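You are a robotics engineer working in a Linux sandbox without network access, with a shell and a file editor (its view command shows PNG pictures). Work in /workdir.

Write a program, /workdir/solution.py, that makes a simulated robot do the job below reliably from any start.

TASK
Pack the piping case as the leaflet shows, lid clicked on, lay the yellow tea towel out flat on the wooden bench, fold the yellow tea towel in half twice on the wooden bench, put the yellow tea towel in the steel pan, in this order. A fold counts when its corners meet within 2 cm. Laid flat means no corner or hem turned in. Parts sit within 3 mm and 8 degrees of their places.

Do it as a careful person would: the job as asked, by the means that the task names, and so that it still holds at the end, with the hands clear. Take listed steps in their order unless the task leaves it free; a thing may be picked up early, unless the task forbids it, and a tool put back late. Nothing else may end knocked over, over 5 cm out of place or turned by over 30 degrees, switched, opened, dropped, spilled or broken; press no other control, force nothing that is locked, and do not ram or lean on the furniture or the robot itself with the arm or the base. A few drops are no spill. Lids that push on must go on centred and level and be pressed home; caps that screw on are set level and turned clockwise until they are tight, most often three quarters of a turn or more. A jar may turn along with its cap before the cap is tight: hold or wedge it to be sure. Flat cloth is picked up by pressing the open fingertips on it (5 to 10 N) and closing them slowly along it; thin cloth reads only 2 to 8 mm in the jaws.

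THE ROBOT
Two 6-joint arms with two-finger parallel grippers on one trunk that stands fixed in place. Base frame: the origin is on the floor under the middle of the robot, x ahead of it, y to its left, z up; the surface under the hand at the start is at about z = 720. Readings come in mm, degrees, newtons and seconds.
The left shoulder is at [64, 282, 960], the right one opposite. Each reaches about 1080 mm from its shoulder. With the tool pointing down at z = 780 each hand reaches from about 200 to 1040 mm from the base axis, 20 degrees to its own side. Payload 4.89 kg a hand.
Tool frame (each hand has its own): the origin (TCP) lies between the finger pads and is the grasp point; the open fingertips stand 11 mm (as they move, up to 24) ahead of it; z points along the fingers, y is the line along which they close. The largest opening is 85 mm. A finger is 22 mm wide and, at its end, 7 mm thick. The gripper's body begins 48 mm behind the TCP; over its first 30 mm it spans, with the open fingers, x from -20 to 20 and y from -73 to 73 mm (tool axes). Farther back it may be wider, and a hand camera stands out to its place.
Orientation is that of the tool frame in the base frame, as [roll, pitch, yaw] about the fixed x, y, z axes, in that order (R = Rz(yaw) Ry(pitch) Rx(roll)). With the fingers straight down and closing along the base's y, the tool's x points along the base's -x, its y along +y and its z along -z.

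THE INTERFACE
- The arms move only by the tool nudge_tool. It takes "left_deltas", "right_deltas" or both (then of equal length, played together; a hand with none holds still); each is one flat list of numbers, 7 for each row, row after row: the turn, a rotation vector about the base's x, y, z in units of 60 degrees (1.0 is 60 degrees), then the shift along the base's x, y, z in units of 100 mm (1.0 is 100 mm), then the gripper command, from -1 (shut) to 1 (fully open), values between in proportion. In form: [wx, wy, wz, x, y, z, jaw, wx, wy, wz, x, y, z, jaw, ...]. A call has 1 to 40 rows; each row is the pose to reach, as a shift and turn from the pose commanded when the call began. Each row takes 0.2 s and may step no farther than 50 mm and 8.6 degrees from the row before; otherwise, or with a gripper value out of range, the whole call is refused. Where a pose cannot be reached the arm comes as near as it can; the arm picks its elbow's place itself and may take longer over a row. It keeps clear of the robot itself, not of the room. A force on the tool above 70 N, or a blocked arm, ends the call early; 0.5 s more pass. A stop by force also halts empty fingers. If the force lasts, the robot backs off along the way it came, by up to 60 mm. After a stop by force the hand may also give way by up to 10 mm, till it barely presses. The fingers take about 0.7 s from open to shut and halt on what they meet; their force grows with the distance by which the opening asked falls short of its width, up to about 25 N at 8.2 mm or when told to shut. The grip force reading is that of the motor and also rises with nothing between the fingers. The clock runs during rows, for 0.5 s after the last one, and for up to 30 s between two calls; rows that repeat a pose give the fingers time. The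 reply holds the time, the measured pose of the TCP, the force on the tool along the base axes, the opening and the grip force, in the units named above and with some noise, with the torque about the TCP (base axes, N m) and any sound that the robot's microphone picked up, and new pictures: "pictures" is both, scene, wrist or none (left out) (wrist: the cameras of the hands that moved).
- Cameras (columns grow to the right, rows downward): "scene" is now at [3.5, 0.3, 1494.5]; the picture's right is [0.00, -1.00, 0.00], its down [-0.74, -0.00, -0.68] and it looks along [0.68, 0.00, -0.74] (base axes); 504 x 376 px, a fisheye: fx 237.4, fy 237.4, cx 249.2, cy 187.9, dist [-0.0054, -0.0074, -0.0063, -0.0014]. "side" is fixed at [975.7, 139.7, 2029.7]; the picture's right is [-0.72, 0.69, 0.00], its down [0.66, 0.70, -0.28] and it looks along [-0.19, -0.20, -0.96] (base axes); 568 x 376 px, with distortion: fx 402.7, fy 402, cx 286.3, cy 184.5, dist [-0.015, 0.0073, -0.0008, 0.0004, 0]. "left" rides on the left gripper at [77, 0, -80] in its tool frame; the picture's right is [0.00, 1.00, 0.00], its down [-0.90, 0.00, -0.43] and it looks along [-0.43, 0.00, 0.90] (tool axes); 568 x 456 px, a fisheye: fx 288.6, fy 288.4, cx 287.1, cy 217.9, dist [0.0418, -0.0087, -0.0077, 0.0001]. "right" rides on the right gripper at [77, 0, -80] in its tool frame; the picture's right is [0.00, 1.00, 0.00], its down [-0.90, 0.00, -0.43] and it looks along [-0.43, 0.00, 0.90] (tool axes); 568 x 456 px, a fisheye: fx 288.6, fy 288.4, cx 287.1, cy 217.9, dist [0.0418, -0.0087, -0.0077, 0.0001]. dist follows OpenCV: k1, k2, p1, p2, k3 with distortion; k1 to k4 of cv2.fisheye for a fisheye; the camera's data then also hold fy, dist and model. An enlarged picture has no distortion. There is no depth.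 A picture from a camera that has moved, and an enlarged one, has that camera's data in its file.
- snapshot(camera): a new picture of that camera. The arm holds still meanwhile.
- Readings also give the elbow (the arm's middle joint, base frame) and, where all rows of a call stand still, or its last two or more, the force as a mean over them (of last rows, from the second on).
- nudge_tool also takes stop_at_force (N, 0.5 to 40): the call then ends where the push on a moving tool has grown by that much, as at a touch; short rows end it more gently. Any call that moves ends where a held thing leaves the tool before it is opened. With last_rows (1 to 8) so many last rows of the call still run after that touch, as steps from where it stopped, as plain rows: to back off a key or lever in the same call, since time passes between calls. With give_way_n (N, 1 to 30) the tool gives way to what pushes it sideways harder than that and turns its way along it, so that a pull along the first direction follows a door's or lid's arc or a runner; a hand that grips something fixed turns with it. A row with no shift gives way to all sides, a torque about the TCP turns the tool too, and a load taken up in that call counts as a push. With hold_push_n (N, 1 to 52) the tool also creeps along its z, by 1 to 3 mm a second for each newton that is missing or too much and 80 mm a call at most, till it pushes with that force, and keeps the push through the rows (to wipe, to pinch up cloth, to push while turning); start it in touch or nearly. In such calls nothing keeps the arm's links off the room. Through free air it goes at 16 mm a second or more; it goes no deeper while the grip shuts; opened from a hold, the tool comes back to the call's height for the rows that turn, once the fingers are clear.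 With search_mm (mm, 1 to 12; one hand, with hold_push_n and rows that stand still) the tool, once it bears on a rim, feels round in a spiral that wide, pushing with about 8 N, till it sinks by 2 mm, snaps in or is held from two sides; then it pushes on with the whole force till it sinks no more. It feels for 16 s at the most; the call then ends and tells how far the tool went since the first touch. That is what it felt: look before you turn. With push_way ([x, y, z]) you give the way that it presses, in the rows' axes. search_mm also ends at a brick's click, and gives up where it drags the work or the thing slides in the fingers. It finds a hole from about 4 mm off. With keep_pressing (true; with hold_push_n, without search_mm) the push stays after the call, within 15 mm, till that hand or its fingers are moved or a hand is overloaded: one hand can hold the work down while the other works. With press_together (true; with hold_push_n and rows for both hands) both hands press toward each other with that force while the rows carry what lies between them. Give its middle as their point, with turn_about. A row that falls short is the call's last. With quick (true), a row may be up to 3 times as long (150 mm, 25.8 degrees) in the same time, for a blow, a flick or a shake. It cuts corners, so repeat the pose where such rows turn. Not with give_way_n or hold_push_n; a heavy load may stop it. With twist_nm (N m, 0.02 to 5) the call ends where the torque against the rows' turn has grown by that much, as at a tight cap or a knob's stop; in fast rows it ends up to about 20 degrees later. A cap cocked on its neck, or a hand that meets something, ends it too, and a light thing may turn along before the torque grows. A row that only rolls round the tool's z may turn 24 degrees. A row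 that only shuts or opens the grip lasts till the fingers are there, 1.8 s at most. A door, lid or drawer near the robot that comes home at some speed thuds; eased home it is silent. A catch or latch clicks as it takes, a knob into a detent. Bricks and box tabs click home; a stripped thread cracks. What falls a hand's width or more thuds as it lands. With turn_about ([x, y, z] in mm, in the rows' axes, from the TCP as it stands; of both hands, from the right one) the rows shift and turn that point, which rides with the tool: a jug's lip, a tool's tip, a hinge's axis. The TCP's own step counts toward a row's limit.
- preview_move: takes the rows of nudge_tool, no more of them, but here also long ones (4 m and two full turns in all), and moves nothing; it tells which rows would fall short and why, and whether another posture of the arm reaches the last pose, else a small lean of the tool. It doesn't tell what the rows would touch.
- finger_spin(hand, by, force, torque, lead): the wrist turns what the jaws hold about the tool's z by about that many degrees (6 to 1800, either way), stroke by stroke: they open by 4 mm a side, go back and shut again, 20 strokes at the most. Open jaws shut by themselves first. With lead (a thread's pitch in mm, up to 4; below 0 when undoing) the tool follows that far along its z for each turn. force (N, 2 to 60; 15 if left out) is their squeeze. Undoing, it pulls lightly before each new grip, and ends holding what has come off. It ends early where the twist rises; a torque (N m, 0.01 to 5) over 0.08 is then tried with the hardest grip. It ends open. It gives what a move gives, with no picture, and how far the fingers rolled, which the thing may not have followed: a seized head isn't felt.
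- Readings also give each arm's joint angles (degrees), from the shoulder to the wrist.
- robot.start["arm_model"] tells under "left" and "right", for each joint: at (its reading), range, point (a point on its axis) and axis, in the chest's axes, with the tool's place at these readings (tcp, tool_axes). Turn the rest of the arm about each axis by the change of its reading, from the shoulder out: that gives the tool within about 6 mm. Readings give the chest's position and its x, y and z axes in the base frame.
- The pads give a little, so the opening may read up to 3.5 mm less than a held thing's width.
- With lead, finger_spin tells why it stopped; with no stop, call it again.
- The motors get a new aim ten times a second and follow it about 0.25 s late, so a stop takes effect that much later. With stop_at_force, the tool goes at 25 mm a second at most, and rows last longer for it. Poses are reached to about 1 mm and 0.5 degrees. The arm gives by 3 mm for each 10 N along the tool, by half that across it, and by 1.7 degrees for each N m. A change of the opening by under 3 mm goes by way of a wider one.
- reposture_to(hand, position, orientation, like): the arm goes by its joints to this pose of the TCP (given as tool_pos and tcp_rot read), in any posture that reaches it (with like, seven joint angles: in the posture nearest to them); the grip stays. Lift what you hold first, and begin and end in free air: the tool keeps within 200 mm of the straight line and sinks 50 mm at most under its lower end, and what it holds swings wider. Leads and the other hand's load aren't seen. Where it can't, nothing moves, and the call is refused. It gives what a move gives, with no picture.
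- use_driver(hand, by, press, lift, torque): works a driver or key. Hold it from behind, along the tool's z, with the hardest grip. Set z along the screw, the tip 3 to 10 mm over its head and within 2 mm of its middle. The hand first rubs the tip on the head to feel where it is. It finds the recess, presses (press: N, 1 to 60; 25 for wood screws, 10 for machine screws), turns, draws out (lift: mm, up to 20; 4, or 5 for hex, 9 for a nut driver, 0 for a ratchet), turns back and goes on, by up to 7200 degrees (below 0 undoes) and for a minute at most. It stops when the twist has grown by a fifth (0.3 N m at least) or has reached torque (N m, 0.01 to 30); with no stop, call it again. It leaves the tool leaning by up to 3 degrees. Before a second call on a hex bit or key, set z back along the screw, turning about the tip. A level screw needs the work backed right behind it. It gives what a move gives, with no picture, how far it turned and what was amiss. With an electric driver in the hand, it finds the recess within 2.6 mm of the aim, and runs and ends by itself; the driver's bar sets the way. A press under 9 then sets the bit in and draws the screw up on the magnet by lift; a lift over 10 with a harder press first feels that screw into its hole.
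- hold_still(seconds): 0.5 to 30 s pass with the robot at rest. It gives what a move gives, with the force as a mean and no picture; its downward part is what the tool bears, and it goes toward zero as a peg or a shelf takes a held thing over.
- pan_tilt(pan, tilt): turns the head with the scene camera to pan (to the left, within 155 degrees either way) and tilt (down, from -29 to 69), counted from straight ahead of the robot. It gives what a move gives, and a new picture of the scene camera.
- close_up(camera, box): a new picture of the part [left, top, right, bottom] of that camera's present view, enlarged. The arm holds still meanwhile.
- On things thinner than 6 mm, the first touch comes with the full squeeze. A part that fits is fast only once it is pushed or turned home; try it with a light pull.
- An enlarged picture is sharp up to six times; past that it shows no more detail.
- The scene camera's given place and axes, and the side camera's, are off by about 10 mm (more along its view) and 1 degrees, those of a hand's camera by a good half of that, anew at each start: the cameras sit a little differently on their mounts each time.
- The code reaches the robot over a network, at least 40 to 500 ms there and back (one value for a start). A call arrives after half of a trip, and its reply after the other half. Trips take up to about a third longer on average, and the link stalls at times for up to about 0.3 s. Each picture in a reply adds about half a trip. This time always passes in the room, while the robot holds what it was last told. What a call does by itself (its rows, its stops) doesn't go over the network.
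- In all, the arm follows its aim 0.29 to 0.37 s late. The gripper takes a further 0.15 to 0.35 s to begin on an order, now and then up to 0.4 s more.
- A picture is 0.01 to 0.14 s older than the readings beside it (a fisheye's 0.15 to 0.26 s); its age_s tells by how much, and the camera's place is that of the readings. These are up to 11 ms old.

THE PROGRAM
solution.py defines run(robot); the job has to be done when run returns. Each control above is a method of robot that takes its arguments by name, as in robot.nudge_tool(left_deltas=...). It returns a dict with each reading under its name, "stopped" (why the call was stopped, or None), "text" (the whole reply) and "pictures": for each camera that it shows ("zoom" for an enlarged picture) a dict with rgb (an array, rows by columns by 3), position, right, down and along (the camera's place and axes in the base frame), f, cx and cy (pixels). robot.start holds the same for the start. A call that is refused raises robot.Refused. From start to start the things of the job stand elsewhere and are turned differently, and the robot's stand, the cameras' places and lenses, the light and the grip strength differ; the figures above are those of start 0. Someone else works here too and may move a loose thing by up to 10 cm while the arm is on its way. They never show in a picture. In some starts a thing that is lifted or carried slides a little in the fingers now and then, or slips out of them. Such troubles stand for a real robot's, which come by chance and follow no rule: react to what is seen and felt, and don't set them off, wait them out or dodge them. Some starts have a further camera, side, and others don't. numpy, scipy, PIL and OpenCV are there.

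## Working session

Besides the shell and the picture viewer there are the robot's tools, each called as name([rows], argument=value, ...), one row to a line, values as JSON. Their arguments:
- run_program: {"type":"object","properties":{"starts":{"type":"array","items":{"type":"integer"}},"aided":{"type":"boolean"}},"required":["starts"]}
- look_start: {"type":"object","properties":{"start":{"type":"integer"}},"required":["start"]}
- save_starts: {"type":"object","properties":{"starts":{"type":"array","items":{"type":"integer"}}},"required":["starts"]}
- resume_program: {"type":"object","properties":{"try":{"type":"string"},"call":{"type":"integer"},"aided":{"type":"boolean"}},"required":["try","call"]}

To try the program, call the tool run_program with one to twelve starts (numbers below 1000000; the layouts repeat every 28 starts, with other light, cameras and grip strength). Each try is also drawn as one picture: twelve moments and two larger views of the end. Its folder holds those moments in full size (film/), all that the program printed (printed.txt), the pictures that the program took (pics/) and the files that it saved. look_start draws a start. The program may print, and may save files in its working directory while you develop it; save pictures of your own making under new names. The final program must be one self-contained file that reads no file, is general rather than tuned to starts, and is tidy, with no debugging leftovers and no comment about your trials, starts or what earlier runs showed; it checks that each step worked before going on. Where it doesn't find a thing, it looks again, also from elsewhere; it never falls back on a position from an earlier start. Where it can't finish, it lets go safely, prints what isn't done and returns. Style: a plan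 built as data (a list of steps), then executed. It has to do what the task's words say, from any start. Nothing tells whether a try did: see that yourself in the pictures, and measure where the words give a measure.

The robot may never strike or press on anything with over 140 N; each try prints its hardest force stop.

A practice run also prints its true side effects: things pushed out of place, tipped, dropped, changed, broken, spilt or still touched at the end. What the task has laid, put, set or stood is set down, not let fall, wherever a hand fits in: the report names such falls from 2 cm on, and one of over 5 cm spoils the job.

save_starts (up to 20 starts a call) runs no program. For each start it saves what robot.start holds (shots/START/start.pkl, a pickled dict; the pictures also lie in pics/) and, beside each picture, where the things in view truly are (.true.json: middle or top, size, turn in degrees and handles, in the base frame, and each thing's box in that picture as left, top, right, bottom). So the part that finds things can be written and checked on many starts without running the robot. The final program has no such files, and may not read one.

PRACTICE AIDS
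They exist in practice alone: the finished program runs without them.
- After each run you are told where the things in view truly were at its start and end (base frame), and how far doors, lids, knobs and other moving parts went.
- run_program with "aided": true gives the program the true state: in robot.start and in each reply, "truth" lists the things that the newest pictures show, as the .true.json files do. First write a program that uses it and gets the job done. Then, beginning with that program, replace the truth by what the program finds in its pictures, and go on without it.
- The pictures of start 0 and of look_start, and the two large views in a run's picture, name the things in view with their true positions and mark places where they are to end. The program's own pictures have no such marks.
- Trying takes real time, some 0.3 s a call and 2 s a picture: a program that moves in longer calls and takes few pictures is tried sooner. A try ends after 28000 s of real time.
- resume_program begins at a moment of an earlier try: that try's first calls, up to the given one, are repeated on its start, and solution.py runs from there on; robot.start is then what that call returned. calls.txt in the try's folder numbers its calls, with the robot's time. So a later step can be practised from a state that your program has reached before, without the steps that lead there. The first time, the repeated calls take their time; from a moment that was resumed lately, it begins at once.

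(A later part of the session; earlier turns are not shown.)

run_program(starts=[142,169,171,172,173,176,179,183,184,189,194,195], aided=true)

```text
start 142: the program ran to its end; ended at 1681 s after 711 calls; force stops 0; side effects: none; picture: runs/031_start142/film.png
truly, at the start (base frame, mm): piping case middle [558.0, -117.0, 736.0], turned 93.0 degrees; red piping tip middle [678.0, 120.0, 741.0], turned -40.0 degrees; orange piping tip middle [669.0, 28.0, 749.0], turned -94.0 degrees; yellow piping tip middle [745.0, -5.0, 749.0], turned 52.0 degrees; green piping tip middle [653.0, -152.0, 741.0], turned -164.0 degrees; teal piping tip middle [533.0, 101.0, 741.0], turned 174.0 degrees; blue piping tip middle [807.0, -208.0, 741.0], turned -76.0 degrees; purple piping tip middle [723.0, -89.0, 749.0], turned -84.0 degrees; pink piping tip middle [744.0, 111.0, 730.0], turned -133.0 degrees; brown piping tip middle [650.0, -267.0, 741.0], turned -143.0 degrees; case lid middle [848.0, -55.0, 769.0], turned -90.0 degrees; yellow tea towel middle [772.0, -401.0, 743.0], its own corners [[751.0, -364.0, 721.0], [698.0, -465.0, 738.0], [742.0, -535.0, 726.0], [879.0, -314.0, 721.0]], 28% lying open; wooden bench top [821.0, -390.0, 720.0], turned 90.0 degrees; towel pan top [707.0, -715.0, 724.0], turned -75.0 degrees; black pastry board middle [788.0, -55.0, 724.0], turned -90.0 degrees; steel pan middle [707.0, -715.0, 740.0], turned -75.0 degrees
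truly, at the end (base frame, mm): piping case middle [559.0, -110.0, 736.0], turned 92.0 degrees; red piping tip middle [585.0, -166.0, 755.0], turned -93.0 degrees; orange piping tip middle [584.0, -128.0, 755.0], turned -123.0 degrees; yellow piping tip middle [583.0, -89.0, 755.0], turned 95.0 degrees; green piping tip middle [581.0, -51.0, 755.0], turned -125.0 degrees; teal piping tip middle [537.0, -186.0, 755.0], turned 139.0 degrees; blue piping tip middle [536.0, -148.0, 755.0], turned -33.0 degrees; purple piping tip middle [535.0, -110.0, 755.0], turned -64.0 degrees; pink piping tip middle [534.0, -72.0, 755.0], turned -162.0 degrees; brown piping tip middle [533.0, -34.0, 755.0], turned -79.0 degrees; case lid middle [559.0, -110.0, 768.0], turned -88.0 degrees; yellow tea towel middle [661.0, -399.0, 722.0], its own corners [[903.0, -457.0, 721.0], [543.0, -623.0, 721.0], [436.0, -360.0, 712.0], [776.0, -173.0, 721.0]], 92% lying open; wooden bench top [821.0, -390.0, 720.0], turned 90.0 degrees; towel pan top [707.0, -715.0, 724.0], turned -75.0 degrees; piping case leaflet middle [1018.0, -424.0, 853.0], turned -84.0 degrees; steel pan middle [707.0, -715.0, 740.0], turned -75.0 degrees
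TIMEUP

start 169: the program ran to its end; ended at 1835 s after 770 calls; force stops 0; side effects: none; picture: runs/031_start169/film.png
truly, at the start (base frame, mm): piping case middle [688.0, 295.0, 736.0], turned -90.0 degrees; red piping tip middle [744.0, 501.0, 741.0], turned 113.0 degrees; orange piping tip middle [851.0, 262.0, 749.0], turned -52.0 degrees; yellow piping tip middle [591.0, 269.0, 741.0], turned -37.0 degrees; green piping tip middle [617.0, 426.0, 741.0], turned -109.0 degrees; teal piping tip middle [841.0, 463.0, 730.0], turned 1.0 degrees; blue piping tip middle [837.0, 87.0, 741.0], turned 131.0 degrees; purple piping tip middle [793.0, 253.0, 749.0], turned -4.0 degrees; pink piping tip middle [874.0, 479.0, 741.0], turned 1.0 degrees; brown piping tip middle [918.0, 135.0, 741.0], turned 120.0 degrees; case lid middle [945.0, 299.0, 769.0], turned -91.0 degrees; yellow tea towel middle [789.0, -35.0, 743.0], its own corners [[791.0, 10.0, 721.0], [702.0, -68.0, 727.0], [752.0, -187.0, 721.0], [912.0, 63.0, 721.0]], 29% lying open; wooden bench top [921.0, -40.0, 720.0], turned 90.0 degrees; towel pan top [863.0, -425.0, 724.0], turned -86.0 degrees; black pastry board middle [885.0, 300.0, 724.0], turned -91.0 degrees; steel pan middle [863.0, -425.0, 740.0], turned -86.0 degrees
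truly, at the end (base frame, mm): piping case middle [688.0, 296.0, 736.0], turned -90.0 degrees; red piping tip middle [665.0, 354.0, 755.0], turned 170.0 degrees; orange piping tip middle [664.0, 315.0, 755.0], turned 19.0 degrees; yellow piping tip middle [664.0, 277.0, 755.0], turned -107.0 degrees; green piping tip middle [663.0, 239.0, 755.0], turned -153.0 degrees; teal piping tip middle [713.0, 371.0, 755.0], turned 78.0 degrees; blue piping tip middle [713.0, 333.0, 755.0], turned 146.0 degrees; purple piping tip middle [712.0, 296.0, 755.0], turned 66.0 degrees; pink piping tip middle [712.0, 258.0, 755.0], turned -73.0 degrees; brown piping tip middle [712.0, 220.0, 755.0], turned 76.0 degrees; case lid middle [688.0, 296.0, 768.0], turned -90.0 degrees; yellow tea towel middle [689.0, -46.0, 726.0], its own corners [[580.0, 29.0, 724.0], [614.0, 50.0, 721.0], [621.0, 56.0, 722.0], [621.0, 47.0, 723.0]], 28% lying open; wooden bench top [921.0, -40.0, 720.0], turned 90.0 degrees; towel pan top [863.0, -425.0, 724.0], turned -86.0 degrees
Could not fold the towel in half again: the towel's corners do not meet.
TIMEUP

start 171: the program ran to its end; ended at 1641 s after 624 calls; force stops 0; side effects: none; picture: runs/031_start171/film.png
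truly, at the start (base frame, mm): piping case middle [624.0, 390.0, 736.0], turned 94.0 degrees; red piping tip middle [603.0, 199.0, 741.0], turned -92.0 degrees; orange piping tip middle [1031.0, 299.0, 741.0], turned -3.0 degrees; yellow piping tip middle [846.0, 155.0, 741.0], turned 17.0 degrees; green piping tip middle [695.0, 251.0, 741.0], turned 116.0 degrees; teal piping tip middle [879.0, 86.0, 741.0], turned 132.0 degrees; blue piping tip middle [766.0, 318.0, 749.0], turned -93.0 degrees; purple piping tip middle [650.0, 240.0, 741.0], turned 100.0 degrees; pink piping tip middle [691.0, 121.0, 741.0], turned 13.0 degrees; brown piping tip middle [873.0, 486.0, 741.0], turned 176.0 degrees; case lid middle [898.0, 295.0, 769.0], turned -90.0 degrees; yellow tea towel middle [777.0, -94.0, 740.0], its own corners [[779.0, -46.0, 721.0], [684.0, -122.0, 721.0], [707.0, -151.0, 779.0], [908.0, -18.0, 721.0]], 26% lying open; wooden bench top [870.0, -40.0, 720.0], turned 90.0 degrees; towel pan top [688.0, -323.0, 724.0], turned -85.0 degrees; black pastry board middle [838.0, 295.0, 724.0], turned -90.0 degrees; steel pan middle [688.0, -323.0, 740.0], turned -85.0 degrees
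truly, at the end (base frame, mm): piping case middle [624.0, 391.0, 736.0], turned 94.0 degrees; red piping tip middle [652.0, 336.0, 755.0], turned -142.0 degrees; orange piping tip middle [649.0, 374.0, 755.0], turned -39.0 degrees; yellow piping tip middle [647.0, 412.0, 755.0], turned 26.0 degrees; green piping tip middle [644.0, 449.0, 755.0], turned 178.0 degrees; teal piping tip middle [606.0, 314.0, 755.0], turned 80.0 degrees; blue piping tip middle [602.0, 352.0, 755.0], turned -28.0 degrees; purple piping tip middle [600.0, 389.0, 755.0], turned 179.0 degrees; pink piping tip middle [598.0, 427.0, 755.0], turned -37.0 degrees; brown piping tip middle [595.0, 465.0, 755.0], turned -135.0 degrees; case lid middle [624.0, 391.0, 768.0], turned -86.0 degrees; yellow tea towel middle [678.0, -330.0, 728.0], its own corners [[571.0, -273.0, 725.0], [569.0, -269.0, 727.0], [571.0, -266.0, 728.0], [572.0, -269.0, 741.0]], 26% lying open; wooden bench top [870.0, -40.0, 720.0], turned 90.0 degrees; towel pan top [688.0, -322.0, 724.0], turned -85.0 degrees
The job is done.

start 172: the program ran to its end; ended at 1657 s after 670 calls; force stops 0; side effects: none; picture: runs/031_start172/film.png
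truly, at the start (base frame, mm): piping case middle [646.0, 86.0, 736.0], turned -90.0 degrees; red piping tip middle [782.0, 313.0, 730.0], turned 1.0 degrees; orange piping tip middle [551.0, 174.0, 741.0], turned -168.0 degrees; yellow piping tip middle [740.0, -34.0, 741.0], turned 122.0 degrees; green piping tip middle [922.0, 46.0, 749.0], turned 164.0 degrees; teal piping tip middle [861.0, -31.0, 730.0], turned -131.0 degrees; blue piping tip middle [711.0, 303.0, 741.0], turned 145.0 degrees; purple piping tip middle [618.0, 289.0, 741.0], turned 83.0 degrees; pink piping tip middle [790.0, 41.0, 749.0], turned -66.0 degrees; brown piping tip middle [911.0, 354.0, 741.0], turned -13.0 degrees; case lid middle [907.0, 203.0, 769.0], turned 84.0 degrees; yellow tea towel middle [727.0, -215.0, 743.0], its own corners [[729.0, -173.0, 721.0], [638.0, -241.0, 731.0], [694.0, -360.0, 721.0], [866.0, -149.0, 722.0]], 27% lying open; wooden bench top [871.0, -190.0, 720.0], turned 90.0 degrees; towel pan top [809.0, -516.0, 724.0], turned -107.0 degrees; black pastry board middle [838.0, 145.0, 724.0], turned -90.0 degrees; steel pan middle [809.0, -516.0, 740.0], turned -107.0 degrees
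truly, at the end (base frame, mm): piping case middle [646.0, 86.0, 736.0], turned -90.0 degrees; red piping tip middle [623.0, 142.0, 755.0], turned 45.0 degrees; orange piping tip middle [623.0, 105.0, 755.0], turned 139.0 degrees; yellow piping tip middle [622.0, 67.0, 755.0], turned 179.0 degrees; green piping tip middle [623.0, 28.0, 755.0], turned 89.0 degrees; teal piping tip middle [670.0, 161.0, 755.0], turned 150.0 degrees; blue piping tip middle [671.0, 124.0, 755.0], turned 76.0 degrees; purple piping tip middle [670.0, 85.0, 755.0], turned 13.0 degrees; pink piping tip middle [671.0, 48.0, 755.0], turned -117.0 degrees; brown piping tip middle [670.0, 10.0, 755.0], turned -11.0 degrees; case lid middle [646.0, 86.0, 768.0], turned 90.0 degrees; yellow tea towel middle [866.0, -151.0, 738.0], its own corners [[864.0, -280.0, 739.0], [813.0, -17.0, 738.0], [776.0, -114.0, 721.0], [907.0, -266.0, 722.0]], 26% lying open; wooden bench top [871.0, -190.0, 720.0], turned 90.0 degrees; towel pan top [809.0, -516.0, 724.0], turned -107.0 degrees; steel pan middle [809.0, -516.0, 740.0], turned -107.0 degrees
Could not put the towel in the pan: the fingers do not get hold of the towel.
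TIMEUP

start 173: the program ran to its end; ended at 2251 s after 922 calls; force stops 0; side effects: none; picture: runs/031_start173/film.png
truly, at the start (base frame, mm): piping case middle [637.0, 350.0, 736.0], turned -85.0 degrees; red piping tip middle [642.0, 137.0, 741.0], turned -7.0 degrees; orange piping tip middle [877.0, 481.0, 741.0], turned -130.0 degrees; yellow piping tip middle [777.0, 237.0, 749.0], turned -9.0 degrees; green piping tip middle [801.0, 378.0, 749.0], turned -67.0 degrees; teal piping tip middle [753.0, 464.0, 741.0], turned -110.0 degrees; blue piping tip middle [696.0, 120.0, 741.0], turned 111.0 degrees; purple piping tip middle [772.0, 88.0, 741.0], turned 26.0 degrees; pink piping tip middle [781.0, 131.0, 730.0], turned 5.0 degrees; brown piping tip middle [736.0, 316.0, 749.0], turned 145.0 degrees; case lid middle [898.0, 295.0, 769.0], turned -90.0 degrees; yellow tea towel middle [711.0, 2.0, 740.0], its own corners [[703.0, 28.0, 721.0], [637.0, -48.0, 721.0], [641.0, -23.0, 731.0], [820.0, 82.0, 721.0]], 24% lying open; wooden bench top [871.0, -40.0, 720.0], turned 90.0 degrees; towel pan top [854.0, -369.0, 724.0], turned -86.0 degrees; black pastry board middle [838.0, 295.0, 724.0], turned -90.0 degrees
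truly, at the end (base frame, mm): piping case middle [637.0, 349.0, 736.0], turned -86.0 degrees; red piping tip middle [642.0, 137.0, 741.0], turned -7.0 degrees; orange piping tip middle [877.0, 481.0, 741.0], turned -130.0 degrees; yellow piping tip middle [777.0, 237.0, 749.0], turned -9.0 degrees; green piping tip middle [801.0, 378.0, 749.0], turned -67.0 degrees; teal piping tip middle [753.0, 464.0, 741.0], turned -110.0 degrees; blue piping tip middle [696.0, 120.0, 741.0], turned 111.0 degrees; purple piping tip middle [630.0, 317.0, 744.0], turned -55.0 degrees; pink piping tip middle [664.0, 313.0, 755.0], turned 147.0 degrees; brown piping tip middle [667.0, 275.0, 755.0], turned 89.0 degrees; case lid middle [898.0, 295.0, 769.0], turned -90.0 degrees; yellow tea towel middle [718.0, -111.0, 736.0], its own corners [[881.0, -103.0, 723.0], [634.0, -124.0, 721.0], [669.0, -35.0, 727.0], [666.0, -99.0, 742.0]], 26% lying open; wooden bench top [871.0, -40.0, 720.0], turned 90.0 degrees; towel pan top [854.0, -369.0, 724.0], turned -86.0 degrees
Could not put the purple tip on its peg: the purple tip is not on its peg.
Not done: put the purple tip on its peg; put the blue tip on its peg; put the teal tip on its peg; put the green tip on its peg; put the yellow tip on its peg; put the orange tip on its peg; put the red tip on its peg; click the lid on; lay the towel out flat; fold the towel in half; fold the towel in half again; put the towel in the pan.

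start 176: the program ran to its end; ended at 1150 s after 546 calls; force stops 0; side effects: none; picture: runs/031_start176/film.png
truly, at the start (base frame, mm): piping case middle [675.0, 254.0, 736.0], turned -85.0 degrees; red piping tip middle [1099.0, 259.0, 741.0], turned 77.0 degrees; orange piping tip middle [907.0, 387.0, 741.0], turned -75.0 degrees; yellow piping tip middle [837.0, 293.0, 749.0], turned 136.0 degrees; green piping tip middle [736.0, 73.0, 741.0], turned 0.0 degrees; teal piping tip middle [740.0, 442.0, 741.0], turned 62.0 degrees; blue piping tip middle [865.0, 83.0, 741.0], turned -131.0 degrees; purple piping tip middle [810.0, 141.0, 749.0], turned 153.0 degrees; pink piping tip middle [831.0, 428.0, 741.0], turned 79.0 degrees; brown piping tip middle [790.0, 348.0, 749.0], turned 164.0 degrees; case lid middle [948.0, 245.0, 769.0], turned -90.0 degrees; yellow tea towel middle [778.0, -140.0, 741.0], its own corners [[749.0, -97.0, 721.0], [711.0, -195.0, 736.0], [740.0, -181.0, 766.0], [854.0, -2.0, 721.0]], 26% lying open; wooden bench top [920.0, -90.0, 720.0], turned 90.0 degrees; towel pan top [840.0, -360.0, 724.0], turned -89.0 degrees; steel pan middle [840.0, -360.0, 740.0], turned -89.0 degrees; black pastry board middle [888.0, 245.0, 724.0], turned -90.0 degrees
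truly, at the end (base frame, mm): piping case middle [674.0, 258.0, 736.0], turned -84.0 degrees; red piping tip middle [645.0, 312.0, 755.0], turned 23.0 degrees; orange piping tip middle [649.0, 275.0, 755.0], turned -71.0 degrees; yellow piping tip middle [652.0, 237.0, 755.0], turned 84.0 degrees; green piping tip middle [656.0, 199.0, 755.0], turned -83.0 degrees; teal piping tip middle [691.0, 335.0, 755.0], turned -7.0 degrees; blue piping tip middle [694.0, 298.0, 755.0], turned -169.0 degrees; purple piping tip middle [698.0, 260.0, 755.0], turned 98.0 degrees; pink piping tip middle [702.0, 222.0, 755.0], turned 1.0 degrees; brown piping tip middle [705.0, 184.0, 755.0], turned 110.0 degrees; case lid middle [675.0, 257.0, 769.0], turned -85.0 degrees; yellow tea towel middle [845.0, -361.0, 731.0], its own corners [[931.0, -439.0, 725.0], [932.0, -435.0, 726.0], [933.0, -440.0, 728.0], [940.0, -434.0, 725.0]], 26% lying open; wooden bench top [920.0, -90.0, 720.0], turned 90.0 degrees; towel pan top [840.0, -360.0, 724.0], turned -89.0 degrees
The job is done.

start 179: the program ran to its end; ended at 1921 s after 807 calls; force stops 0; side effects: none; picture: runs/031_start179/film.png
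truly, at the start (base frame, mm): piping case middle [513.0, 188.0, 736.0], turned -97.0 degrees; red piping tip middle [672.0, -23.0, 741.0], turned -20.0 degrees; orange piping tip middle [731.0, -5.0, 741.0], turned 54.0 degrees; yellow piping tip middle [619.0, 376.0, 741.0], turned 46.0 degrees; green piping tip middle [717.0, 343.0, 741.0], turned 160.0 degrees; blue piping tip middle [690.0, 214.0, 749.0], turned -159.0 degrees; purple piping tip middle [597.0, 18.0, 741.0], turned -71.0 degrees; pink piping tip middle [535.0, 347.0, 741.0], turned 74.0 degrees; brown piping tip middle [636.0, 133.0, 749.0], turned -153.0 degrees; case lid middle [798.0, 195.0, 769.0], turned -90.0 degrees; yellow tea towel middle [736.0, -108.0, 743.0], its own corners [[729.0, -58.0, 721.0], [646.0, -151.0, 721.0], [735.0, -236.0, 721.0], [865.0, -39.0, 721.0]], 29% lying open; wooden bench top [771.0, -140.0, 720.0], turned 90.0 degrees; towel pan top [754.0, -489.0, 724.0], turned -67.0 degrees; black pastry board middle [738.0, 195.0, 724.0], turned -90.0 degrees
truly, at the end (base frame, mm): piping case middle [513.0, 188.0, 736.0], turned -97.0 degrees; red piping tip middle [672.0, -23.0, 741.0], turned -20.0 degrees; orange piping tip middle [732.0, -4.0, 741.0], turned 54.0 degrees; yellow piping tip middle [619.0, 376.0, 741.0], turned 46.0 degrees; green piping tip middle [717.0, 343.0, 741.0], turned 160.0 degrees; blue piping tip middle [541.0, 223.0, 755.0], turned -136.0 degrees; purple piping tip middle [537.0, 185.0, 755.0], turned -117.0 degrees; pink piping tip middle [532.0, 147.0, 755.0], turned 125.0 degrees; brown piping tip middle [527.0, 109.0, 755.0], turned 151.0 degrees; case lid middle [798.0, 195.0, 769.0], turned -90.0 degrees; yellow tea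 towel middle [621.0, -201.0, 735.0], its own corners [[674.0, -234.0, 721.0], [471.0, -209.0, 721.0], [644.0, -215.0, 743.0], [742.0, -202.0, 721.0]], 33% lying open; wooden bench top [771.0, -140.0, 720.0], turned 90.0 degrees; towel pan top [754.0, -489.0, 724.0], turned -67.0 degrees; steel pan middle [754.0, -489.0, 740.0], turned -67.0 degrees
TIMEUP

start 183: the program ran to its end; ended at 1118 s after 499 calls; force stops 0; side effects: green tip is still touched; picture: runs/031_start183/film.png
truly, at the start (base frame, mm): piping case middle [588.0, 345.0, 736.0], turned -90.0 degrees; red piping tip middle [644.0, 565.0, 741.0], turned -88.0 degrees; orange piping tip middle [575.0, 172.0, 741.0], turned -176.0 degrees; yellow piping tip middle [650.0, 150.0, 741.0], turned -87.0 degrees; teal piping tip middle [696.0, 477.0, 741.0], turned 50.0 degrees; blue piping tip middle [577.0, 495.0, 741.0], turned -84.0 degrees; purple piping tip middle [692.0, 400.0, 749.0], turned -59.0 degrees; pink piping tip middle [884.0, 287.0, 749.0], turned -117.0 degrees; brown piping tip middle [742.0, 528.0, 741.0], turned 69.0 degrees; case lid middle [849.0, 425.0, 769.0], turned 104.0 degrees; yellow tea towel middle [745.0, 63.0, 744.0], its own corners [[720.0, 100.0, 722.0], [669.0, 11.0, 742.0], [715.0, -3.0, 746.0], [849.0, 156.0, 721.0]], 26% lying open; wooden bench top [821.0, 10.0, 720.0], turned 90.0 degrees; towel pan top [751.0, -329.0, 724.0], turned -94.0 degrees; black pastry board middle [788.0, 345.0, 724.0], turned -90.0 degrees; steel pan middle [751.0, -329.0, 740.0], turned -94.0 degrees
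truly, at the end (base frame, mm): piping case middle [588.0, 346.0, 736.0], turned -90.0 degrees; red piping tip middle [644.0, 562.0, 741.0], turned -88.0 degrees; orange piping tip middle [575.0, 172.0, 741.0], turned -176.0 degrees; yellow piping tip middle [650.0, 151.0, 741.0], turned -87.0 degrees; green piping tip middle [388.0, 628.0, 1148.0], turned 88.0 degrees; teal piping tip middle [612.0, 422.0, 755.0], turned 23.0 degrees; blue piping tip middle [612.0, 384.0, 755.0], turned -29.0 degrees; purple piping tip middle [612.0, 346.0, 755.0], turned 12.0 degrees; pink piping tip middle [613.0, 307.0, 755.0], turned -142.0 degrees; brown piping tip middle [612.0, 270.0, 755.0], turned 116.0 degrees; case lid middle [849.0, 425.0, 769.0], turned 104.0 degrees; yellow tea towel middle [542.0, 611.0, 735.0], its own corners [[481.0, 493.0, 728.0], [443.0, 643.0, 661.0], [551.0, 567.0, 729.0], [704.0, 608.0, 723.0]], 31% lying open; wooden bench top [821.0, 10.0, 720.0], turned 90.0 degrees; towel pan top [751.0, -329.0, 724.0], turned -94.0 degrees
Could not put the green tip on its peg: the green tip is not on its peg.
Not done: put the green tip on its peg; put the yellow tip on its peg; put the orange tip on its peg; put the red tip on its peg; click the lid on; lay the towel out flat; fold the towel in half; fold the towel in half again; put the towel in the pan.

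start 184: the program ran to its end; ended at 2190 s after 918 calls; force stops 0; side effects: pastry towel on the floor; picture: runs/031_start184/film.png
truly, at the start (base frame, mm): piping case middle [688.0, 295.0, 736.0], turned -90.0 degrees; red piping tip middle [985.0, 371.0, 749.0], turned 95.0 degrees; orange piping tip middle [831.0, 499.0, 741.0], turned -90.0 degrees; yellow piping tip middle [779.0, 382.0, 749.0], turned -77.0 degrees; green piping tip middle [797.0, 107.0, 741.0], turned -82.0 degrees; teal piping tip middle [898.0, 478.0, 741.0], turned -60.0 degrees; blue piping tip middle [620.0, 137.0, 741.0], turned -97.0 degrees; purple piping tip middle [777.0, 443.0, 741.0], turned 5.0 degrees; pink piping tip middle [725.0, 447.0, 741.0], turned 98.0 degrees; brown piping tip middle [920.0, 371.0, 749.0], turned -1.0 degrees; case lid middle [937.0, 201.0, 769.0], turned 83.0 degrees; yellow tea towel middle [772.0, -20.0, 742.0], its own corners [[761.0, 25.0, 721.0], [691.0, -66.0, 731.0], [719.0, -117.0, 721.0], [884.0, 94.0, 721.0]], 28% lying open; wooden bench top [920.0, -40.0, 720.0], turned 90.0 degrees; towel pan top [874.0, -394.0, 724.0], turned -115.0 degrees; black pastry board middle [888.0, 295.0, 724.0], turned -90.0 degrees
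truly, at the end (base frame, mm): piping case middle [687.0, 300.0, 736.0], turned -91.0 degrees; red piping tip middle [664.0, 357.0, 755.0], turned 164.0 degrees; orange piping tip middle [664.0, 319.0, 755.0], turned 36.0 degrees; yellow piping tip middle [663.0, 281.0, 755.0], turned -146.0 degrees; green piping tip middle [662.0, 243.0, 755.0], turned -84.0 degrees; teal piping tip middle [713.0, 376.0, 755.0], turned -4.0 degrees; blue piping tip middle [712.0, 337.0, 755.0], turned -152.0 degrees; purple piping tip middle [711.0, 300.0, 755.0], turned 60.0 degrees; pink piping tip middle [710.0, 262.0, 755.0], turned 141.0 degrees; brown piping tip middle [710.0, 224.0, 755.0], turned 49.0 degrees; case lid middle [687.0, 300.0, 769.0], turned 89.0 degrees; yellow tea towel middle [537.0, 14.0, 10.0], its own corners [[590.0, 233.0, 1.0], [529.0, 4.0, 5.0], [548.0, -213.0, 10.0], [371.0, 91.0, 1.0]], 46% lying open; wooden bench top [920.0, -40.0, 720.0], turned 90.0 degrees; towel pan top [874.0, -394.0, 724.0], turned -115.0 degrees
Could not fold the towel in half again: the towel's corners do not meet.
Could not lay the towel out flat: the towel does not lie flat.
Not done: lay the towel out flat; fold the towel in half; fold the towel in half again; put the towel in the pan.

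start 189: the program ran to its end; ended at 530 s after 268 calls; force stops 0; side effects: none; picture: runs/031_start189/film.png
truly, at the start (base frame, mm): piping case middle [317.0, 524.0, 736.0], turned -38.0 degrees; red piping tip middle [384.0, 873.0, 741.0], turned 14.0 degrees; orange piping tip middle [364.0, 582.0, 732.0], turned 131.0 degrees; yellow piping tip middle [298.0, 794.0, 741.0], turned -103.0 degrees; green piping tip middle [227.0, 698.0, 741.0], turned 79.0 degrees; teal piping tip middle [361.0, 733.0, 749.0], turned 166.0 degrees; blue piping tip middle [435.0, 583.0, 749.0], turned 156.0 degrees; purple piping tip middle [469.0, 460.0, 741.0], turned -85.0 degrees; pink piping tip middle [428.0, 656.0, 749.0], turned 159.0 degrees; brown piping tip middle [602.0, 594.0, 741.0], turned 84.0 degrees; case lid middle [515.0, 767.0, 769.0], turned 148.0 degrees; yellow tea towel middle [620.0, 364.0, 742.0], its own corners [[586.0, 408.0, 721.0], [579.0, 283.0, 721.0], [599.0, 290.0, 766.0], [668.0, 500.0, 721.0]], 25% lying open; wooden bench top [750.0, 481.0, 720.0], turned 135.0 degrees; towel pan top [983.0, 268.0, 724.0], turned -23.0 degrees
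truly, at the end (base frame, mm): piping case middle [318.0, 525.0, 736.0], turned -37.0 degrees; red piping tip middle [384.0, 873.0, 741.0], turned 14.0 degrees; orange piping tip middle [365.0, 583.0, 732.0], turned 129.0 degrees; yellow piping tip middle [298.0, 794.0, 741.0], turned -103.0 degrees; green piping tip middle [227.0, 698.0, 741.0], turned 79.0 degrees; teal piping tip middle [361.0, 733.0, 749.0], turned 166.0 degrees; blue piping tip middle [463.0, 600.0, 738.0], turned 120.0 degrees; purple piping tip middle [332.0, 545.0, 755.0], turned -109.0 degrees; pink piping tip middle [363.0, 521.0, 755.0], turned 91.0 degrees; brown piping tip middle [393.0, 499.0, 755.0], turned 36.0 degrees; case lid middle [515.0, 767.0, 769.0], turned 148.0 degrees; yellow tea towel middle [620.0, 364.0, 742.0], its own corners [[586.0, 408.0, 721.0], [579.0, 283.0, 721.0], [599.0, 290.0, 766.0], [668.0, 500.0, 721.0]], 25% lying open; wooden bench top [750.0, 481.0, 720.0], turned 135.0 degrees; towel pan top [983.0, 268.0, 724.0], turned -23.0 degrees; black pastry board middle [482.0, 694.0, 724.0], turned -49.0 degrees
Could not put the blue tip on its peg: the blue tip is not on its peg.
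Not done: put the blue tip on its peg; put the teal tip on its peg; put the green tip on its peg; put the yellow tip on its peg; put the orange tip on its peg; put the red tip on its peg; click the lid on; lay the towel out flat; fold the towel in half; fold the towel in half again; put the towel in the pan.

start 194: the program ran to its end; ended at 1281 s after 567 calls; force stops 0; side effects: none; picture: runs/031_start194/film.png
truly, at the start (base frame, mm): piping case middle [383.0, -38.0, 736.0], turned 91.0 degrees; red piping tip middle [563.0, -362.0, 741.0], turned 63.0 degrees; orange piping tip middle [357.0, -227.0, 741.0], turned -93.0 degrees; yellow piping tip middle [646.0, -217.0, 749.0], turned -57.0 degrees; green piping tip middle [412.0, -172.0, 741.0], turned 101.0 degrees; teal piping tip middle [359.0, -375.0, 741.0], turned 100.0 degrees; blue piping tip middle [624.0, -304.0, 741.0], turned 32.0 degrees; purple piping tip middle [415.0, -226.0, 741.0], turned -62.0 degrees; pink piping tip middle [293.0, -170.0, 741.0], turned -102.0 degrees; brown piping tip middle [535.0, -188.0, 749.0], turned 12.0 degrees; case lid middle [648.0, -80.0, 769.0], turned 102.0 degrees; yellow tea towel middle [557.0, -526.0, 743.0], its own corners [[559.0, -478.0, 721.0], [468.0, -553.0, 724.0], [482.0, -558.0, 764.0], [696.0, -448.0, 721.0]], 26% lying open; wooden bench top [621.0, -490.0, 720.0], turned 90.0 degrees; towel pan top [475.0, -818.0, 724.0], turned -93.0 degrees; black pastry board middle [588.0, -155.0, 724.0], turned -90.0 degrees
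truly, at the end (base frame, mm): piping case middle [389.0, -41.0, 736.0], turned 91.0 degrees; red piping tip middle [414.0, -98.0, 755.0], turned 135.0 degrees; orange piping tip middle [413.0, -60.0, 755.0], turned -38.0 degrees; yellow piping tip middle [413.0, -22.0, 755.0], turned 6.0 degrees; green piping tip middle [413.0, 16.0, 755.0], turned 98.0 degrees; teal piping tip middle [366.0, -117.0, 755.0], turned 89.0 degrees; blue piping tip middle [366.0, -79.0, 755.0], turned 104.0 degrees; purple piping tip middle [365.0, -42.0, 755.0], turned -4.0 degrees; pink piping tip middle [365.0, -4.0, 755.0], turned -71.0 degrees; brown piping tip middle [364.0, 34.0, 755.0], turned 58.0 degrees; case lid middle [389.0, -41.0, 768.0], turned 91.0 degrees; yellow tea towel middle [464.0, -833.0, 732.0], its own corners [[382.0, -747.0, 727.0], [378.0, -751.0, 727.0], [379.0, -754.0, 725.0], [380.0, -750.0, 726.0]], 25% lying open; wooden bench top [621.0, -490.0, 720.0], turned 90.0 degrees; towel pan top [475.0, -818.0, 724.0], turned -93.0 degrees
The job is done.

start 195: the program ran to its end; ended at 1005 s after 427 calls; force stops 12, the hardest at 104 N; side effects: none; picture: runs/031_start195/film.png
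truly, at the start (base frame, mm): piping case middle [388.0, -55.0, 736.0], turned -90.0 degrees; red piping tip middle [550.0, 42.0, 749.0], turned 50.0 degrees; orange piping tip middle [480.0, -33.0, 749.0], turned 178.0 degrees; yellow piping tip middle [564.0, -105.0, 749.0], turned -84.0 degrees; green piping tip middle [492.0, -235.0, 741.0], turned -87.0 degrees; teal piping tip middle [536.0, 161.0, 741.0], turned 66.0 degrees; blue piping tip middle [295.0, -51.0, 741.0], turned -125.0 degrees; purple piping tip middle [429.0, -257.0, 741.0], turned 66.0 degrees; pink piping tip middle [599.0, 135.0, 741.0], turned 36.0 degrees; brown piping tip middle [604.0, -220.0, 741.0], turned -127.0 degrees; case lid middle [649.0, -40.0, 769.0], turned -90.0 degrees; yellow tea towel middle [499.0, -405.0, 742.0], its own corners [[460.0, -381.0, 721.0], [432.0, -475.0, 742.0], [474.0, -500.0, 744.0], [600.0, -319.0, 721.0]], 27% lying open; wooden bench top [621.0, -390.0, 720.0], turned 90.0 degrees; towel pan top [560.0, -777.0, 724.0], turned -81.0 degrees; black pastry board middle [589.0, -40.0, 724.0], turned -90.0 degrees; steel pan middle [560.0, -777.0, 740.0], turned -81.0 degrees
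truly, at the end (base frame, mm): piping case middle [388.0, -55.0, 736.0], turned -90.0 degrees; red piping tip middle [550.0, 42.0, 749.0], turned 50.0 degrees; orange piping tip middle [480.0, -33.0, 749.0], turned 178.0 degrees; yellow piping tip middle [564.0, -105.0, 749.0], turned -84.0 degrees; green piping tip middle [492.0, -235.0, 741.0], turned -87.0 degrees; teal piping tip middle [536.0, 161.0, 741.0], turned 66.0 degrees; blue piping tip middle [295.0, -51.0, 741.0], turned -125.0 degrees; purple piping tip middle [429.0, -257.0, 741.0], turned 66.0 degrees; pink piping tip middle [599.0, 135.0, 741.0], turned 36.0 degrees; brown piping tip middle [412.0, -131.0, 755.0], turned -92.0 degrees; case lid middle [649.0, -40.0, 769.0], turned -90.0 degrees; yellow tea towel middle [499.0, -405.0, 742.0], its own corners [[460.0, -381.0, 721.0], [432.0, -475.0, 742.0], [474.0, -500.0, 744.0], [600.0, -319.0, 721.0]], 27% lying open; wooden bench top [621.0, -390.0, 720.0], turned 90.0 degrees; towel pan top [560.0, -777.0, 724.0], turned -81.0 degrees
Could not put the brown tip on its peg: the brown tip is not on its peg.
Not done: put the brown tip on its peg; put the pink tip on its peg; put the purple tip on its peg; put the blue tip on its peg; put the teal tip on its peg; put the green tip on its peg; put the yellow tip on its peg; put the orange tip on its peg; put the red tip on its peg; click the lid on; lay the towel out flat; fold the towel in half; fold the towel in half again; put the towel in the pan.
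```

```bash
cd /workdir; for n in 173 179 183 189 195; do echo "##### $n"; awk '/^=====/{c=$0; buf=""} /^#/{split($1,a,"#"); k=a[2]; t=$3} !/^#/ && !/^  (box|inhand|casefit|shift|PINCH|plan)/ {buf=buf "\n" k " " t " " substr($0,1,150)} END{print buf}' runs/031_start$n/log.txt | head -42; done
```

```text
##### 173

102 r366 ===== put the purple tip on its peg
104 r371 PLAN purple left 59 [-0.13 -0.48 -0.87] None None
116 r410   short 35.0
116 r410 MISSED Missed('the purple tip does not go on to its peg')
120 r419   seated purple [-2.  -1.8  5.8] 0.33 1.0
173 r585 TRUTH watch open 0.24 top 792.0 corners [[703, 28, 721], [637, -48, 721], [641, -24, 731], [820, 82, 721]] d01,32,03,12,02,13 [101, 208, 129, 26, 82, 
173 r585 CORNERS [([660, -118], -121, 0.9), ([818, 79], 57, 3.5), ([629, 70], 156, 7.0), ([686, 103], 82, 5.9), ([813, -41], -35, 3.5), ([619, 8], -171, 9.1)]
173 r585 SCHEME 24 {'left': ([679, -86, 721], -121)} [ 82. 237.] 120  300.0 0 {'l': [0, 0, 12, 12, 12, 0, 0, 0, 0, 0, 0, 0, 0, 0, 0]}
183 r692 SCHEME 59 {} [286. -48.] -180  20.0 0 {'l': [0, 0, 0, 12, 24, 36, 36, 24, 12, 0, 0, 0, 0]}
191 r800 TRUTH watch open 0.28 top 768.0 corners [[831, -111, 721], [767, 12, 726], [558, -43, 721], [840, -111, 729]] d01,32,03,12,02,13 [139, 290, 12, 216, 2
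191 r800 MISSED Missed('the purple tip is not in sight')
194 r810   seated purple [-2.2 -1.3  5.8] 0.31 1.0
247 r972 TRUTH watch open 0.28 top 768.0 corners [[831, -111, 721], [767, 12, 726], [558, -43, 721], [840, -111, 729]] d01,32,03,12,02,13 [139, 290, 12, 216, 2
247 r972 CORNERS [([551, -76], -163, 1.8), ([573, -30], 121, 2.1), ([874, -64], 8, 3.0), ([848, -143], -39, 1.6), ([780, -172], -92, 2.0), ([767, 13], 50, 1.3)
247 r972 SCHEME 14 {'right': ([587, -65, 721], -163)} [  87. -237.] -120  300.0 0 {'r': [0, 0, 12, 0, 0, 0, 0, 0, 0, 0, 0, 0]}
265 r1129 SCHEME 35 {} [286. -72.] -180  20.0 0 {'r': [0, 0, 0, 12, 12, 24, 24, 12, 0, 0, 0, 0, 0]}
274 r1211 TRUTH watch open 0.24 top 791.0 corners [[824, -134, 721], [703, -37, 726], [524, -94, 736], [787, -100, 723]] d01,32,03,12,02,13 [155, 263, 50, 188, 
274 r1211 MISSED Missed('the purple tip is not in sight')
277 r1221   seated purple [-0.2 -1.7  5.8] 0.29 1.0
330 r1388 TRUTH watch open 0.24 top 791.0 corners [[824, -134, 721], [703, -37, 726], [524, -94, 736], [787, -100, 723]] d01,32,03,12,02,13 [155, 263, 50, 188, 
330 r1388 CORNERS [([517, -92], 160, 7.6), ([867, -162], -17, 6.9), ([801, -198], -118, 7.5), ([663, -49], 100, 5.9), ([706, -37], -94, 71.4), ([725, -175], -78
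330 r1388 SCHEME 8 {'right': ([589, -119, 721], 160)} [  82. -274.] -120  300.0 0 {'r': [0, 0, 12, 0, 0, 0, 0, 0, 0, 0, 0, 0, 0]}
345 r1544 SCHEME 35 {} [286. -64.] -180  20.0 0 {'r': [0, 0, 0, 0, 12, 24, 24, 12, 0, 0, 0, 0, 0]}
354 r1626 TRUTH watch open 0.24 top 787.0 corners [[843, -97, 721], [712, -126, 722], [507, -126, 704], [802, -137, 725]] d01,32,03,12,02,13 [134, 296, 57, 206,
354 r1626 MISSED Missed('the purple tip is not in sight')
357 r1635   seated purple [-1.1 -1.1  5.8] 0.31 1.0
410 r1810 TRUTH watch open 0.24 top 787.0 corners [[843, -97, 721], [712, -126, 722], [507, -126, 704], [802, -137, 725]] d01,32,03,12,02,13 [134, 296, 57, 206,
410 r1810 CORNERS [([515, -89], 141, 10.4), ([514, -130], -139, 11.0), ([889, -104], 15, 3.2), ([873, -152], -55, 3.3)]
410 r1810 SCHEME 8 {'right': ([575, -138, 721], 141)} [  85. -286.] -120  300.0 0 {'r': [0, 0, 12, 0, 0, 0, 0, 0, 0, 0, 0, 0, 0, 0]}
440 r2083 SCHEME 32 {} [286. -64.] -180  20.0 0 {'r': [0, 0, 0, 0, 12, 24, 24, 12, 0, 0, 0, 0, 0]}
447 r2146 TRUTH watch open 0.29 top 770.0 corners [[840, -33, 721], [759, -64, 721], [569, -150, 721], [783, -152, 742]] d01,32,03,12,02,13 [87, 215, 134, 209, 
447 r2146 MISSED Missed('the purple tip is not in sight')
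450 r2154   seated purple [-0.  -1.5  5.7] 0.27 1.0
503 r2281 TRUTH watch open 0.29 top 770.0 corners [[840, -33, 721], [759, -64, 721], [569, -150, 721], [783, -152, 742]] d01,32,03,12,02,13 [87, 215, 134, 209, 
503 r2281 CORNERS [([515, -76], 159, 3.7), ([834, -35], 57, 3.5), ([814, -141], -54, 2.5), ([761, -24], 88, 2.2), ([787, -162], 15, 9.4)]
503 r2281 SCHEME 6 {'right': ([553, -90, 721], 159)} [  58. -268.] -120  300.0 0 {'r': [0, 0, 0, 0, 0, 0, 0, 0, 0, 0, 0, 0, 0]}
534 r2475 SCHEME 31 {} [286. -72.] -180  20.0 0 {'r': [0, 0, 0, 0, 12, 24, 24, 12, 0, 0, 0, 0, 0]}
543 r2525 TRUTH watch open 0.27 top 784.0 corners [[835, -80, 723], [754, -50, 721], [549, -81, 721], [808, -178, 752]] d01,32,03,12,02,13 [86, 278, 106, 207, 2
543 r2525 MISSED Missed('the purple tip is not in sight')
546 r2531   seated purple [-1.3 -1.3  5.7] 0.29 1.0
599 r2642 TRUTH watch open 0.27 top 784.0 corners [[835, -80, 723], [754, -50, 721], [549, -81, 721], [808, -178, 752]] d01,32,03,12,02,13 [86, 278, 106, 207, 2
##### 179

102 r367 ===== put the teal tip on its peg
152 r541 TRUTH watch open 0.29 top 788.0 corners [[729, -58, 721], [646, -151, 721], [735, -236, 721], [865, -39, 721]] d01,32,03,12,02,13 [125, 236, 137, 123,
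152 r541 CORNERS [([881, -68], 9, 3.4), ([640, -52], 169, 7.9), ([741, -234], -79, 5.4), ([679, -209], -141, 4.2), ([705, -3], 93, 7.1), ([829, -198], -60, 5.4
152 r541 SCHEME 20 {'right': ([844, -73, 721], 9)} [ 216. -170.] -120  300.0 0 {'r': [0, 0, 12, 12, 12, 0, 0, 0, 0, 0, 0, 0, 0, 0, 0]}
179 r879 SCHEME 9 {} [158. -72.] 0  20.0 0 {'r': [0, 0, 0, 0, 0, 0, 0, 0, 0, 0, 0, 0, 0, 0, 0]}
186 r1025 TRUTH watch open 0.34 top 779.0 corners [[580, -186, 721], [554, -254, 721], [613, -177, 721], [811, -172, 721]] d01,32,03,12,02,13 [73, 198, 231, 97,
186 r1025 MISSED Missed('the teal tip is not in sight')
189 r1035   seated teal [-0.2 -2.8  5.7] 0.31 1.0
240 r1209 TRUTH watch open 0.34 top 779.0 corners [[580, -186, 721], [554, -254, 721], [613, -177, 721], [811, -172, 721]] d01,32,03,12,02,13 [73, 198, 231, 97,
240 r1209 CORNERS [([869, -220], -7, 3.7), ([483, -285], -168, 0.8), ([813, -174], 72, 4.8), ([593, -97], 111, 0.7), ([635, -327], -84, 2.6)]
240 r1209 SCHEME 0 {'right': ([793, -211, 721], -7)} [113. 116.] 120  300.0 0 {'r': [0, 0, 0, 0, 0, 0, 0, 0, 0, 0, 0, 0, 0, 0, 0]}
267 r1520 SCHEME 18 {} [158. -72.] 0  20.0 0 {'r': [0, 12, 12, 0, 0, 0, 0, 0, 0, 0, 0, 0, 0, 0, 0]}
274 r1657 TRUTH watch open 0.3 top 786.0 corners [[647, -190, 721], [554, -251, 721], [600, -187, 721], [823, -167, 721]] d01,32,03,12,02,13 [111, 224, 177, 79,
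274 r1657 MISSED Missed('the teal tip is not in sight')
277 r1665   seated teal [-1.2 -3.6  5.6] 0.3 1.0
328 r1826 TRUTH watch open 0.3 top 786.0 corners [[647, -190, 721], [554, -251, 721], [600, -187, 721], [823, -167, 721]] d01,32,03,12,02,13 [111, 224, 177, 79,
328 r1826 CORNERS [([879, -194], -7, 2.7), ([499, -256], -179, 0.9), ([702, -126], 82, 3.1), ([641, -313], -72, 4.4)]
328 r1826 SCHEME 0 {'right': ([815, -186, 721], -7)} [ 248. -308.] -90  300.0 0 {'r': [0, 0, 0, 0, 0, 0, 0, 0, 0, 0, 0, 0, 0]}
355 r2154 SCHEME 17 {} [158. -72.] 0  20.0 0 {'r': [0, 12, 12, 0, 0, 0, 0, 0, 0, 0, 0, 0, 0, 0]}
362 r2260 TRUTH watch open 0.31 top 787.0 corners [[653, -185, 721], [545, -276, 721], [544, -211, 722], [794, -177, 721]] d01,32,03,12,02,13 [141, 252, 141, 65
362 r2260 MISSED Missed('the teal tip is not in sight')
365 r2267   seated teal [-0.3 -3.5  5.7] 0.3 1.0
386 r2331 PLAN teal right 3 [ 0.  0. -1.] None None
388 r2336 MISSED Missed('the teal tip is not where it was')
393 r2349   seated teal [-1.4 -3.4  5.6] 0.29 1.0
414 r2401 PLAN teal right 3 [ 0.  0. -1.] None None
416 r2406 MISSED Missed('the teal tip is not where it was')
421 r2415   seated teal [-0.5 -4.5  5.6] 0.32 1.0
472 r2533 TRUTH watch open 0.31 top 787.0 corners [[653, -185, 721], [545, -276, 721], [544, -211, 722], [794, -177, 721]] d01,32,03,12,02,13 [141, 252, 141, 65
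472 r2533 CORNERS [([500, -304], -173, 2.1), ([861, -213], -6, 6.2), ([652, -101], 109, 1.1), ([543, -212], 147, 2.4)]
472 r2533 SCHEME 0 {'right': ([541, -299, 721], -173)} [45. 32.] 150  300.0 0 {'r': [0, 0, 0, 0, 0, 0, 0, 0, 0, 0, 0, 0]}
485 r2658 SCHEME 19 {} [310. -72.] 180  20.0 0 {'r': [0, 0, 0, 0, 12, 12, 0, 0, 0, 0, 0, 0]}
492 r2731 TRUTH watch open 0.31 top 783.0 corners [[678, -290, 721], [531, -201, 721], [707, -280, 721], [734, -175, 721]] d01,32,03,12,02,13 [172, 108, 128, 19
492 r2731 MISSED Missed('the teal tip is not in sight')
495 r2738   seated teal [ 0.3 -3.5  5.8] 0.29 1.0
546 r2837 TRUTH watch open 0.31 top 783.0 corners [[678, -290, 721], [531, -201, 721], [707, -280, 721], [734, -175, 721]] d01,32,03,12,02,13 [172, 108, 128, 19
546 r2837 CORNERS [([454, -211], 176, 2.6), ([769, -129], 40, 2.8)]
546 r2837 SCHEME 0 {'right': ([494, -214, 721], 176)} [ 101. -279.] -120  300.0 0 {'r': [0, 0, 0, 0, 0, 0, 0, 0, 0, 0, 0, 0, 0]}
573 r3050 SCHEME 19 {} [310. -72.] 180  20.0 0 {'r': [0, 0, 0, 0, 0, 12, 12, 0, 0, 0, 0, 0, 0]}
580 r3116 TRUTH watch open 0.29 top 784.0 corners [[697, -272, 721], [517, -220, 721], [716, -294, 732], [746, -172, 721]] d01,32,03,12,02,13 [187, 126, 111, 21
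580 r3116 MISSED Missed('the teal tip is not in sight')
##### 183

146 r499 ===== put the green tip on its peg
197 r674 TRUTH watch open 0.26 top 791.0 corners [[720, 100, 722], [669, 11, 742], [715, -3, 746], [849, 156, 721]] d01,32,03,12,02,13 [105, 209, 141, 48, 106,
197 r674 CORNERS [([859, 174], 32, 4.5), ([639, 68], -164, 8.8), ([887, 55], -21, 8.0), ([733, -44], -98, 6.6), ([659, 31], 44, 8.0), ([672, 130], 121, 7.6), (
197 r674 SCHEME 24 {'left': ([794, 132, 721], 32)} [173. 258.] 120  300.0 0 {'l': [0, 12, 24, 12, 12, 0, 0, 0, 0, 0, 0, 0, 0, 0]}
224 r983 SCHEME 33 {} [173. -72.] 30  20.0 0 {'l': [0, 12, 12, 12, 12, 12, 12, 12, 0, 0, 0, 0, 0, 0]}
231 r1105 TRUTH watch open 0.23 top 774.0 corners [[653, -69, 755], [654, -18, 724], [713, -99, 721], [891, 96, 724]] d01,32,03,12,02,13 [60, 264, 291, 100, 75,
231 r1105 MISSED Missed('the green tip is not in sight')
233 r1111   seated green [ -3.  -11.5   4.7] 0.5 1.0
285 r1289 TRUTH watch open 0.23 top 774.0 corners [[653, -69, 755], [654, -18, 724], [713, -99, 721], [891, 96, 724]] d01,32,03,12,02,13 [60, 264, 291, 100, 75,
285 r1289 CORNERS [([913, 83], 20, 5.5), ([631, -98], -150, 2.1), ([718, -148], -77, 1.3), ([628, -3], 154, 2.8), ([679, 37], 95, 3.0)]
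285 r1289 SCHEME 30 {'left': ([841, 57, 721], 20)} [151. 163.] 120  300.0 0 {'l': [0, 12, 24, 24, 12, 12, 0, 0, 0, 0, 0, 0, 0, 0]}
311 r1551 SCHEME 34 {} [173. -72.] 30  20.0 0 {'l': [0, 12, 12, 12, 12, 12, 12, 12, 0, 0, 0, 0, 0, 0]}
321 r1744 TRUTH watch open 0.13 top 1158.0 corners [[338, 601, 917], [339, 659, 706], [453, 593, 786], [418, 661, 1122]] d01,32,03,12,02,13 [219, 345, 228, 154,
321 r1744 MISSED Missed('the green tip is not in sight')
324 r1776   seated green [ 0.8 -6.1  5.3] 0.23 1.0
344 r1930 MISSED Missed('the green tip is not where it was')
346 r1942   seated green [ -2.9 -11.5   4.9] 0.45 1.0
366 r2045 MISSED Missed('the green tip is not where it was')
368 r2053   seated green [ -3.3 -11.2   4.8] 0.49 1.0
388 r2151 MISSED Missed('the green tip is not where it was')
390 r2157   seated green [ -4.3 -10.    4.9] 0.47 1.0
410 r2235 MISSED Missed('the green tip is not where it was')
412 r2243   seated green [ -3.3 -11.4   5. ] 0.46 1.0
432 r2312 MISSED Missed('the green tip is not where it was')
434 r2319   seated green [ -3.  -11.3   5. ] 0.39 1.0
454 r2385 MISSED Missed('the green tip is not where it was')
456 r2391   seated green [ -3.4 -10.3   5. ] 0.4 1.0
476 r2457 MISSED Missed('the green tip is not where it was')
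478 r2464   seated green [ -4.5 -11.3   4.6] 0.48 1.0
498 r2531 MISSED Missed('the green tip is not where it was')
498 r2531 FAILED Failed('the green tip is not on its peg')
##### 189

83 r282 ===== put the blue tip on its peg
85 r287 PLAN blue left 15 [-0.3  -0.17 -0.94] None None
97 r323   short 11.4
97 r323 MISSED Missed('the blue tip does not go on to its peg')
107 r357 MISSED Blocked('no hand can get at the blue tip')
125 r416 MISSED Blocked('no hand can get at the blue tip')
143 r476 MISSED Blocked('no hand can get at the blue tip')
161 r537 MISSED Blocked('no hand can get at the blue tip')
179 r598 MISSED Blocked('no hand can get at the blue tip')
197 r658 MISSED Blocked('no hand can get at the blue tip')
215 r717 MISSED Blocked('no hand can get at the blue tip')
233 r778 MISSED Blocked('no hand can get at the blue tip')
251 r841 MISSED Blocked('no hand can get at the blue tip')
267 r887 FAILED Failed('the blue tip is not on its peg')
##### 195

27 r78 ===== put the brown tip on its peg
30 r132 PLAN brown right 3 [ 0.  0. -1.] None None
40 r160 MISSED Dropped('the tip has left the fingers')
44 r167   seated brown [ 6.2 -3.7  5.4] 0.62 1.0
94 r363 MISSED Missed('the brown tip is not where it was')
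96 r373   seated brown [ 3.8 -4.2  5.5] 0.67 1.0
146 r562 MISSED Missed('the brown tip is not where it was')
148 r572   seated brown [ 4.  -3.8  5.4] 0.62 1.0
169 r648 MISSED Missed('the brown tip is not where it was')
171 r656   seated brown [-1.4 -4.8  5.1] 0.34 1.0
223 r852 MISSED Missed('the brown tip is not where it was')
225 r860   seated brown [ 4.2 -3.7  5.4] 0.66 1.0
277 r1042 MISSED Missed('the brown tip is not where it was')
279 r1050   seated brown [ 4.  -4.3  5.5] 0.63 1.0
299 r1129 MISSED Missed('the brown tip is not where it was')
301 r1137   seated brown [ 3.9 -2.9  5.2] 0.69 1.0
351 r1317 MISSED Missed('the brown tip is not where it was')
353 r1326   seated brown [ 3.9 -3.8  5.4] 0.68 1.0
374 r1402 MISSED Missed('the brown tip is not where it was')
376 r1410   seated brown [4.9 1.1 5.3] 0.4 1.0
426 r1570 MISSED Missed('the brown tip is not where it was')
426 r1570 FAILED Failed('the brown tip is not on its peg')
```

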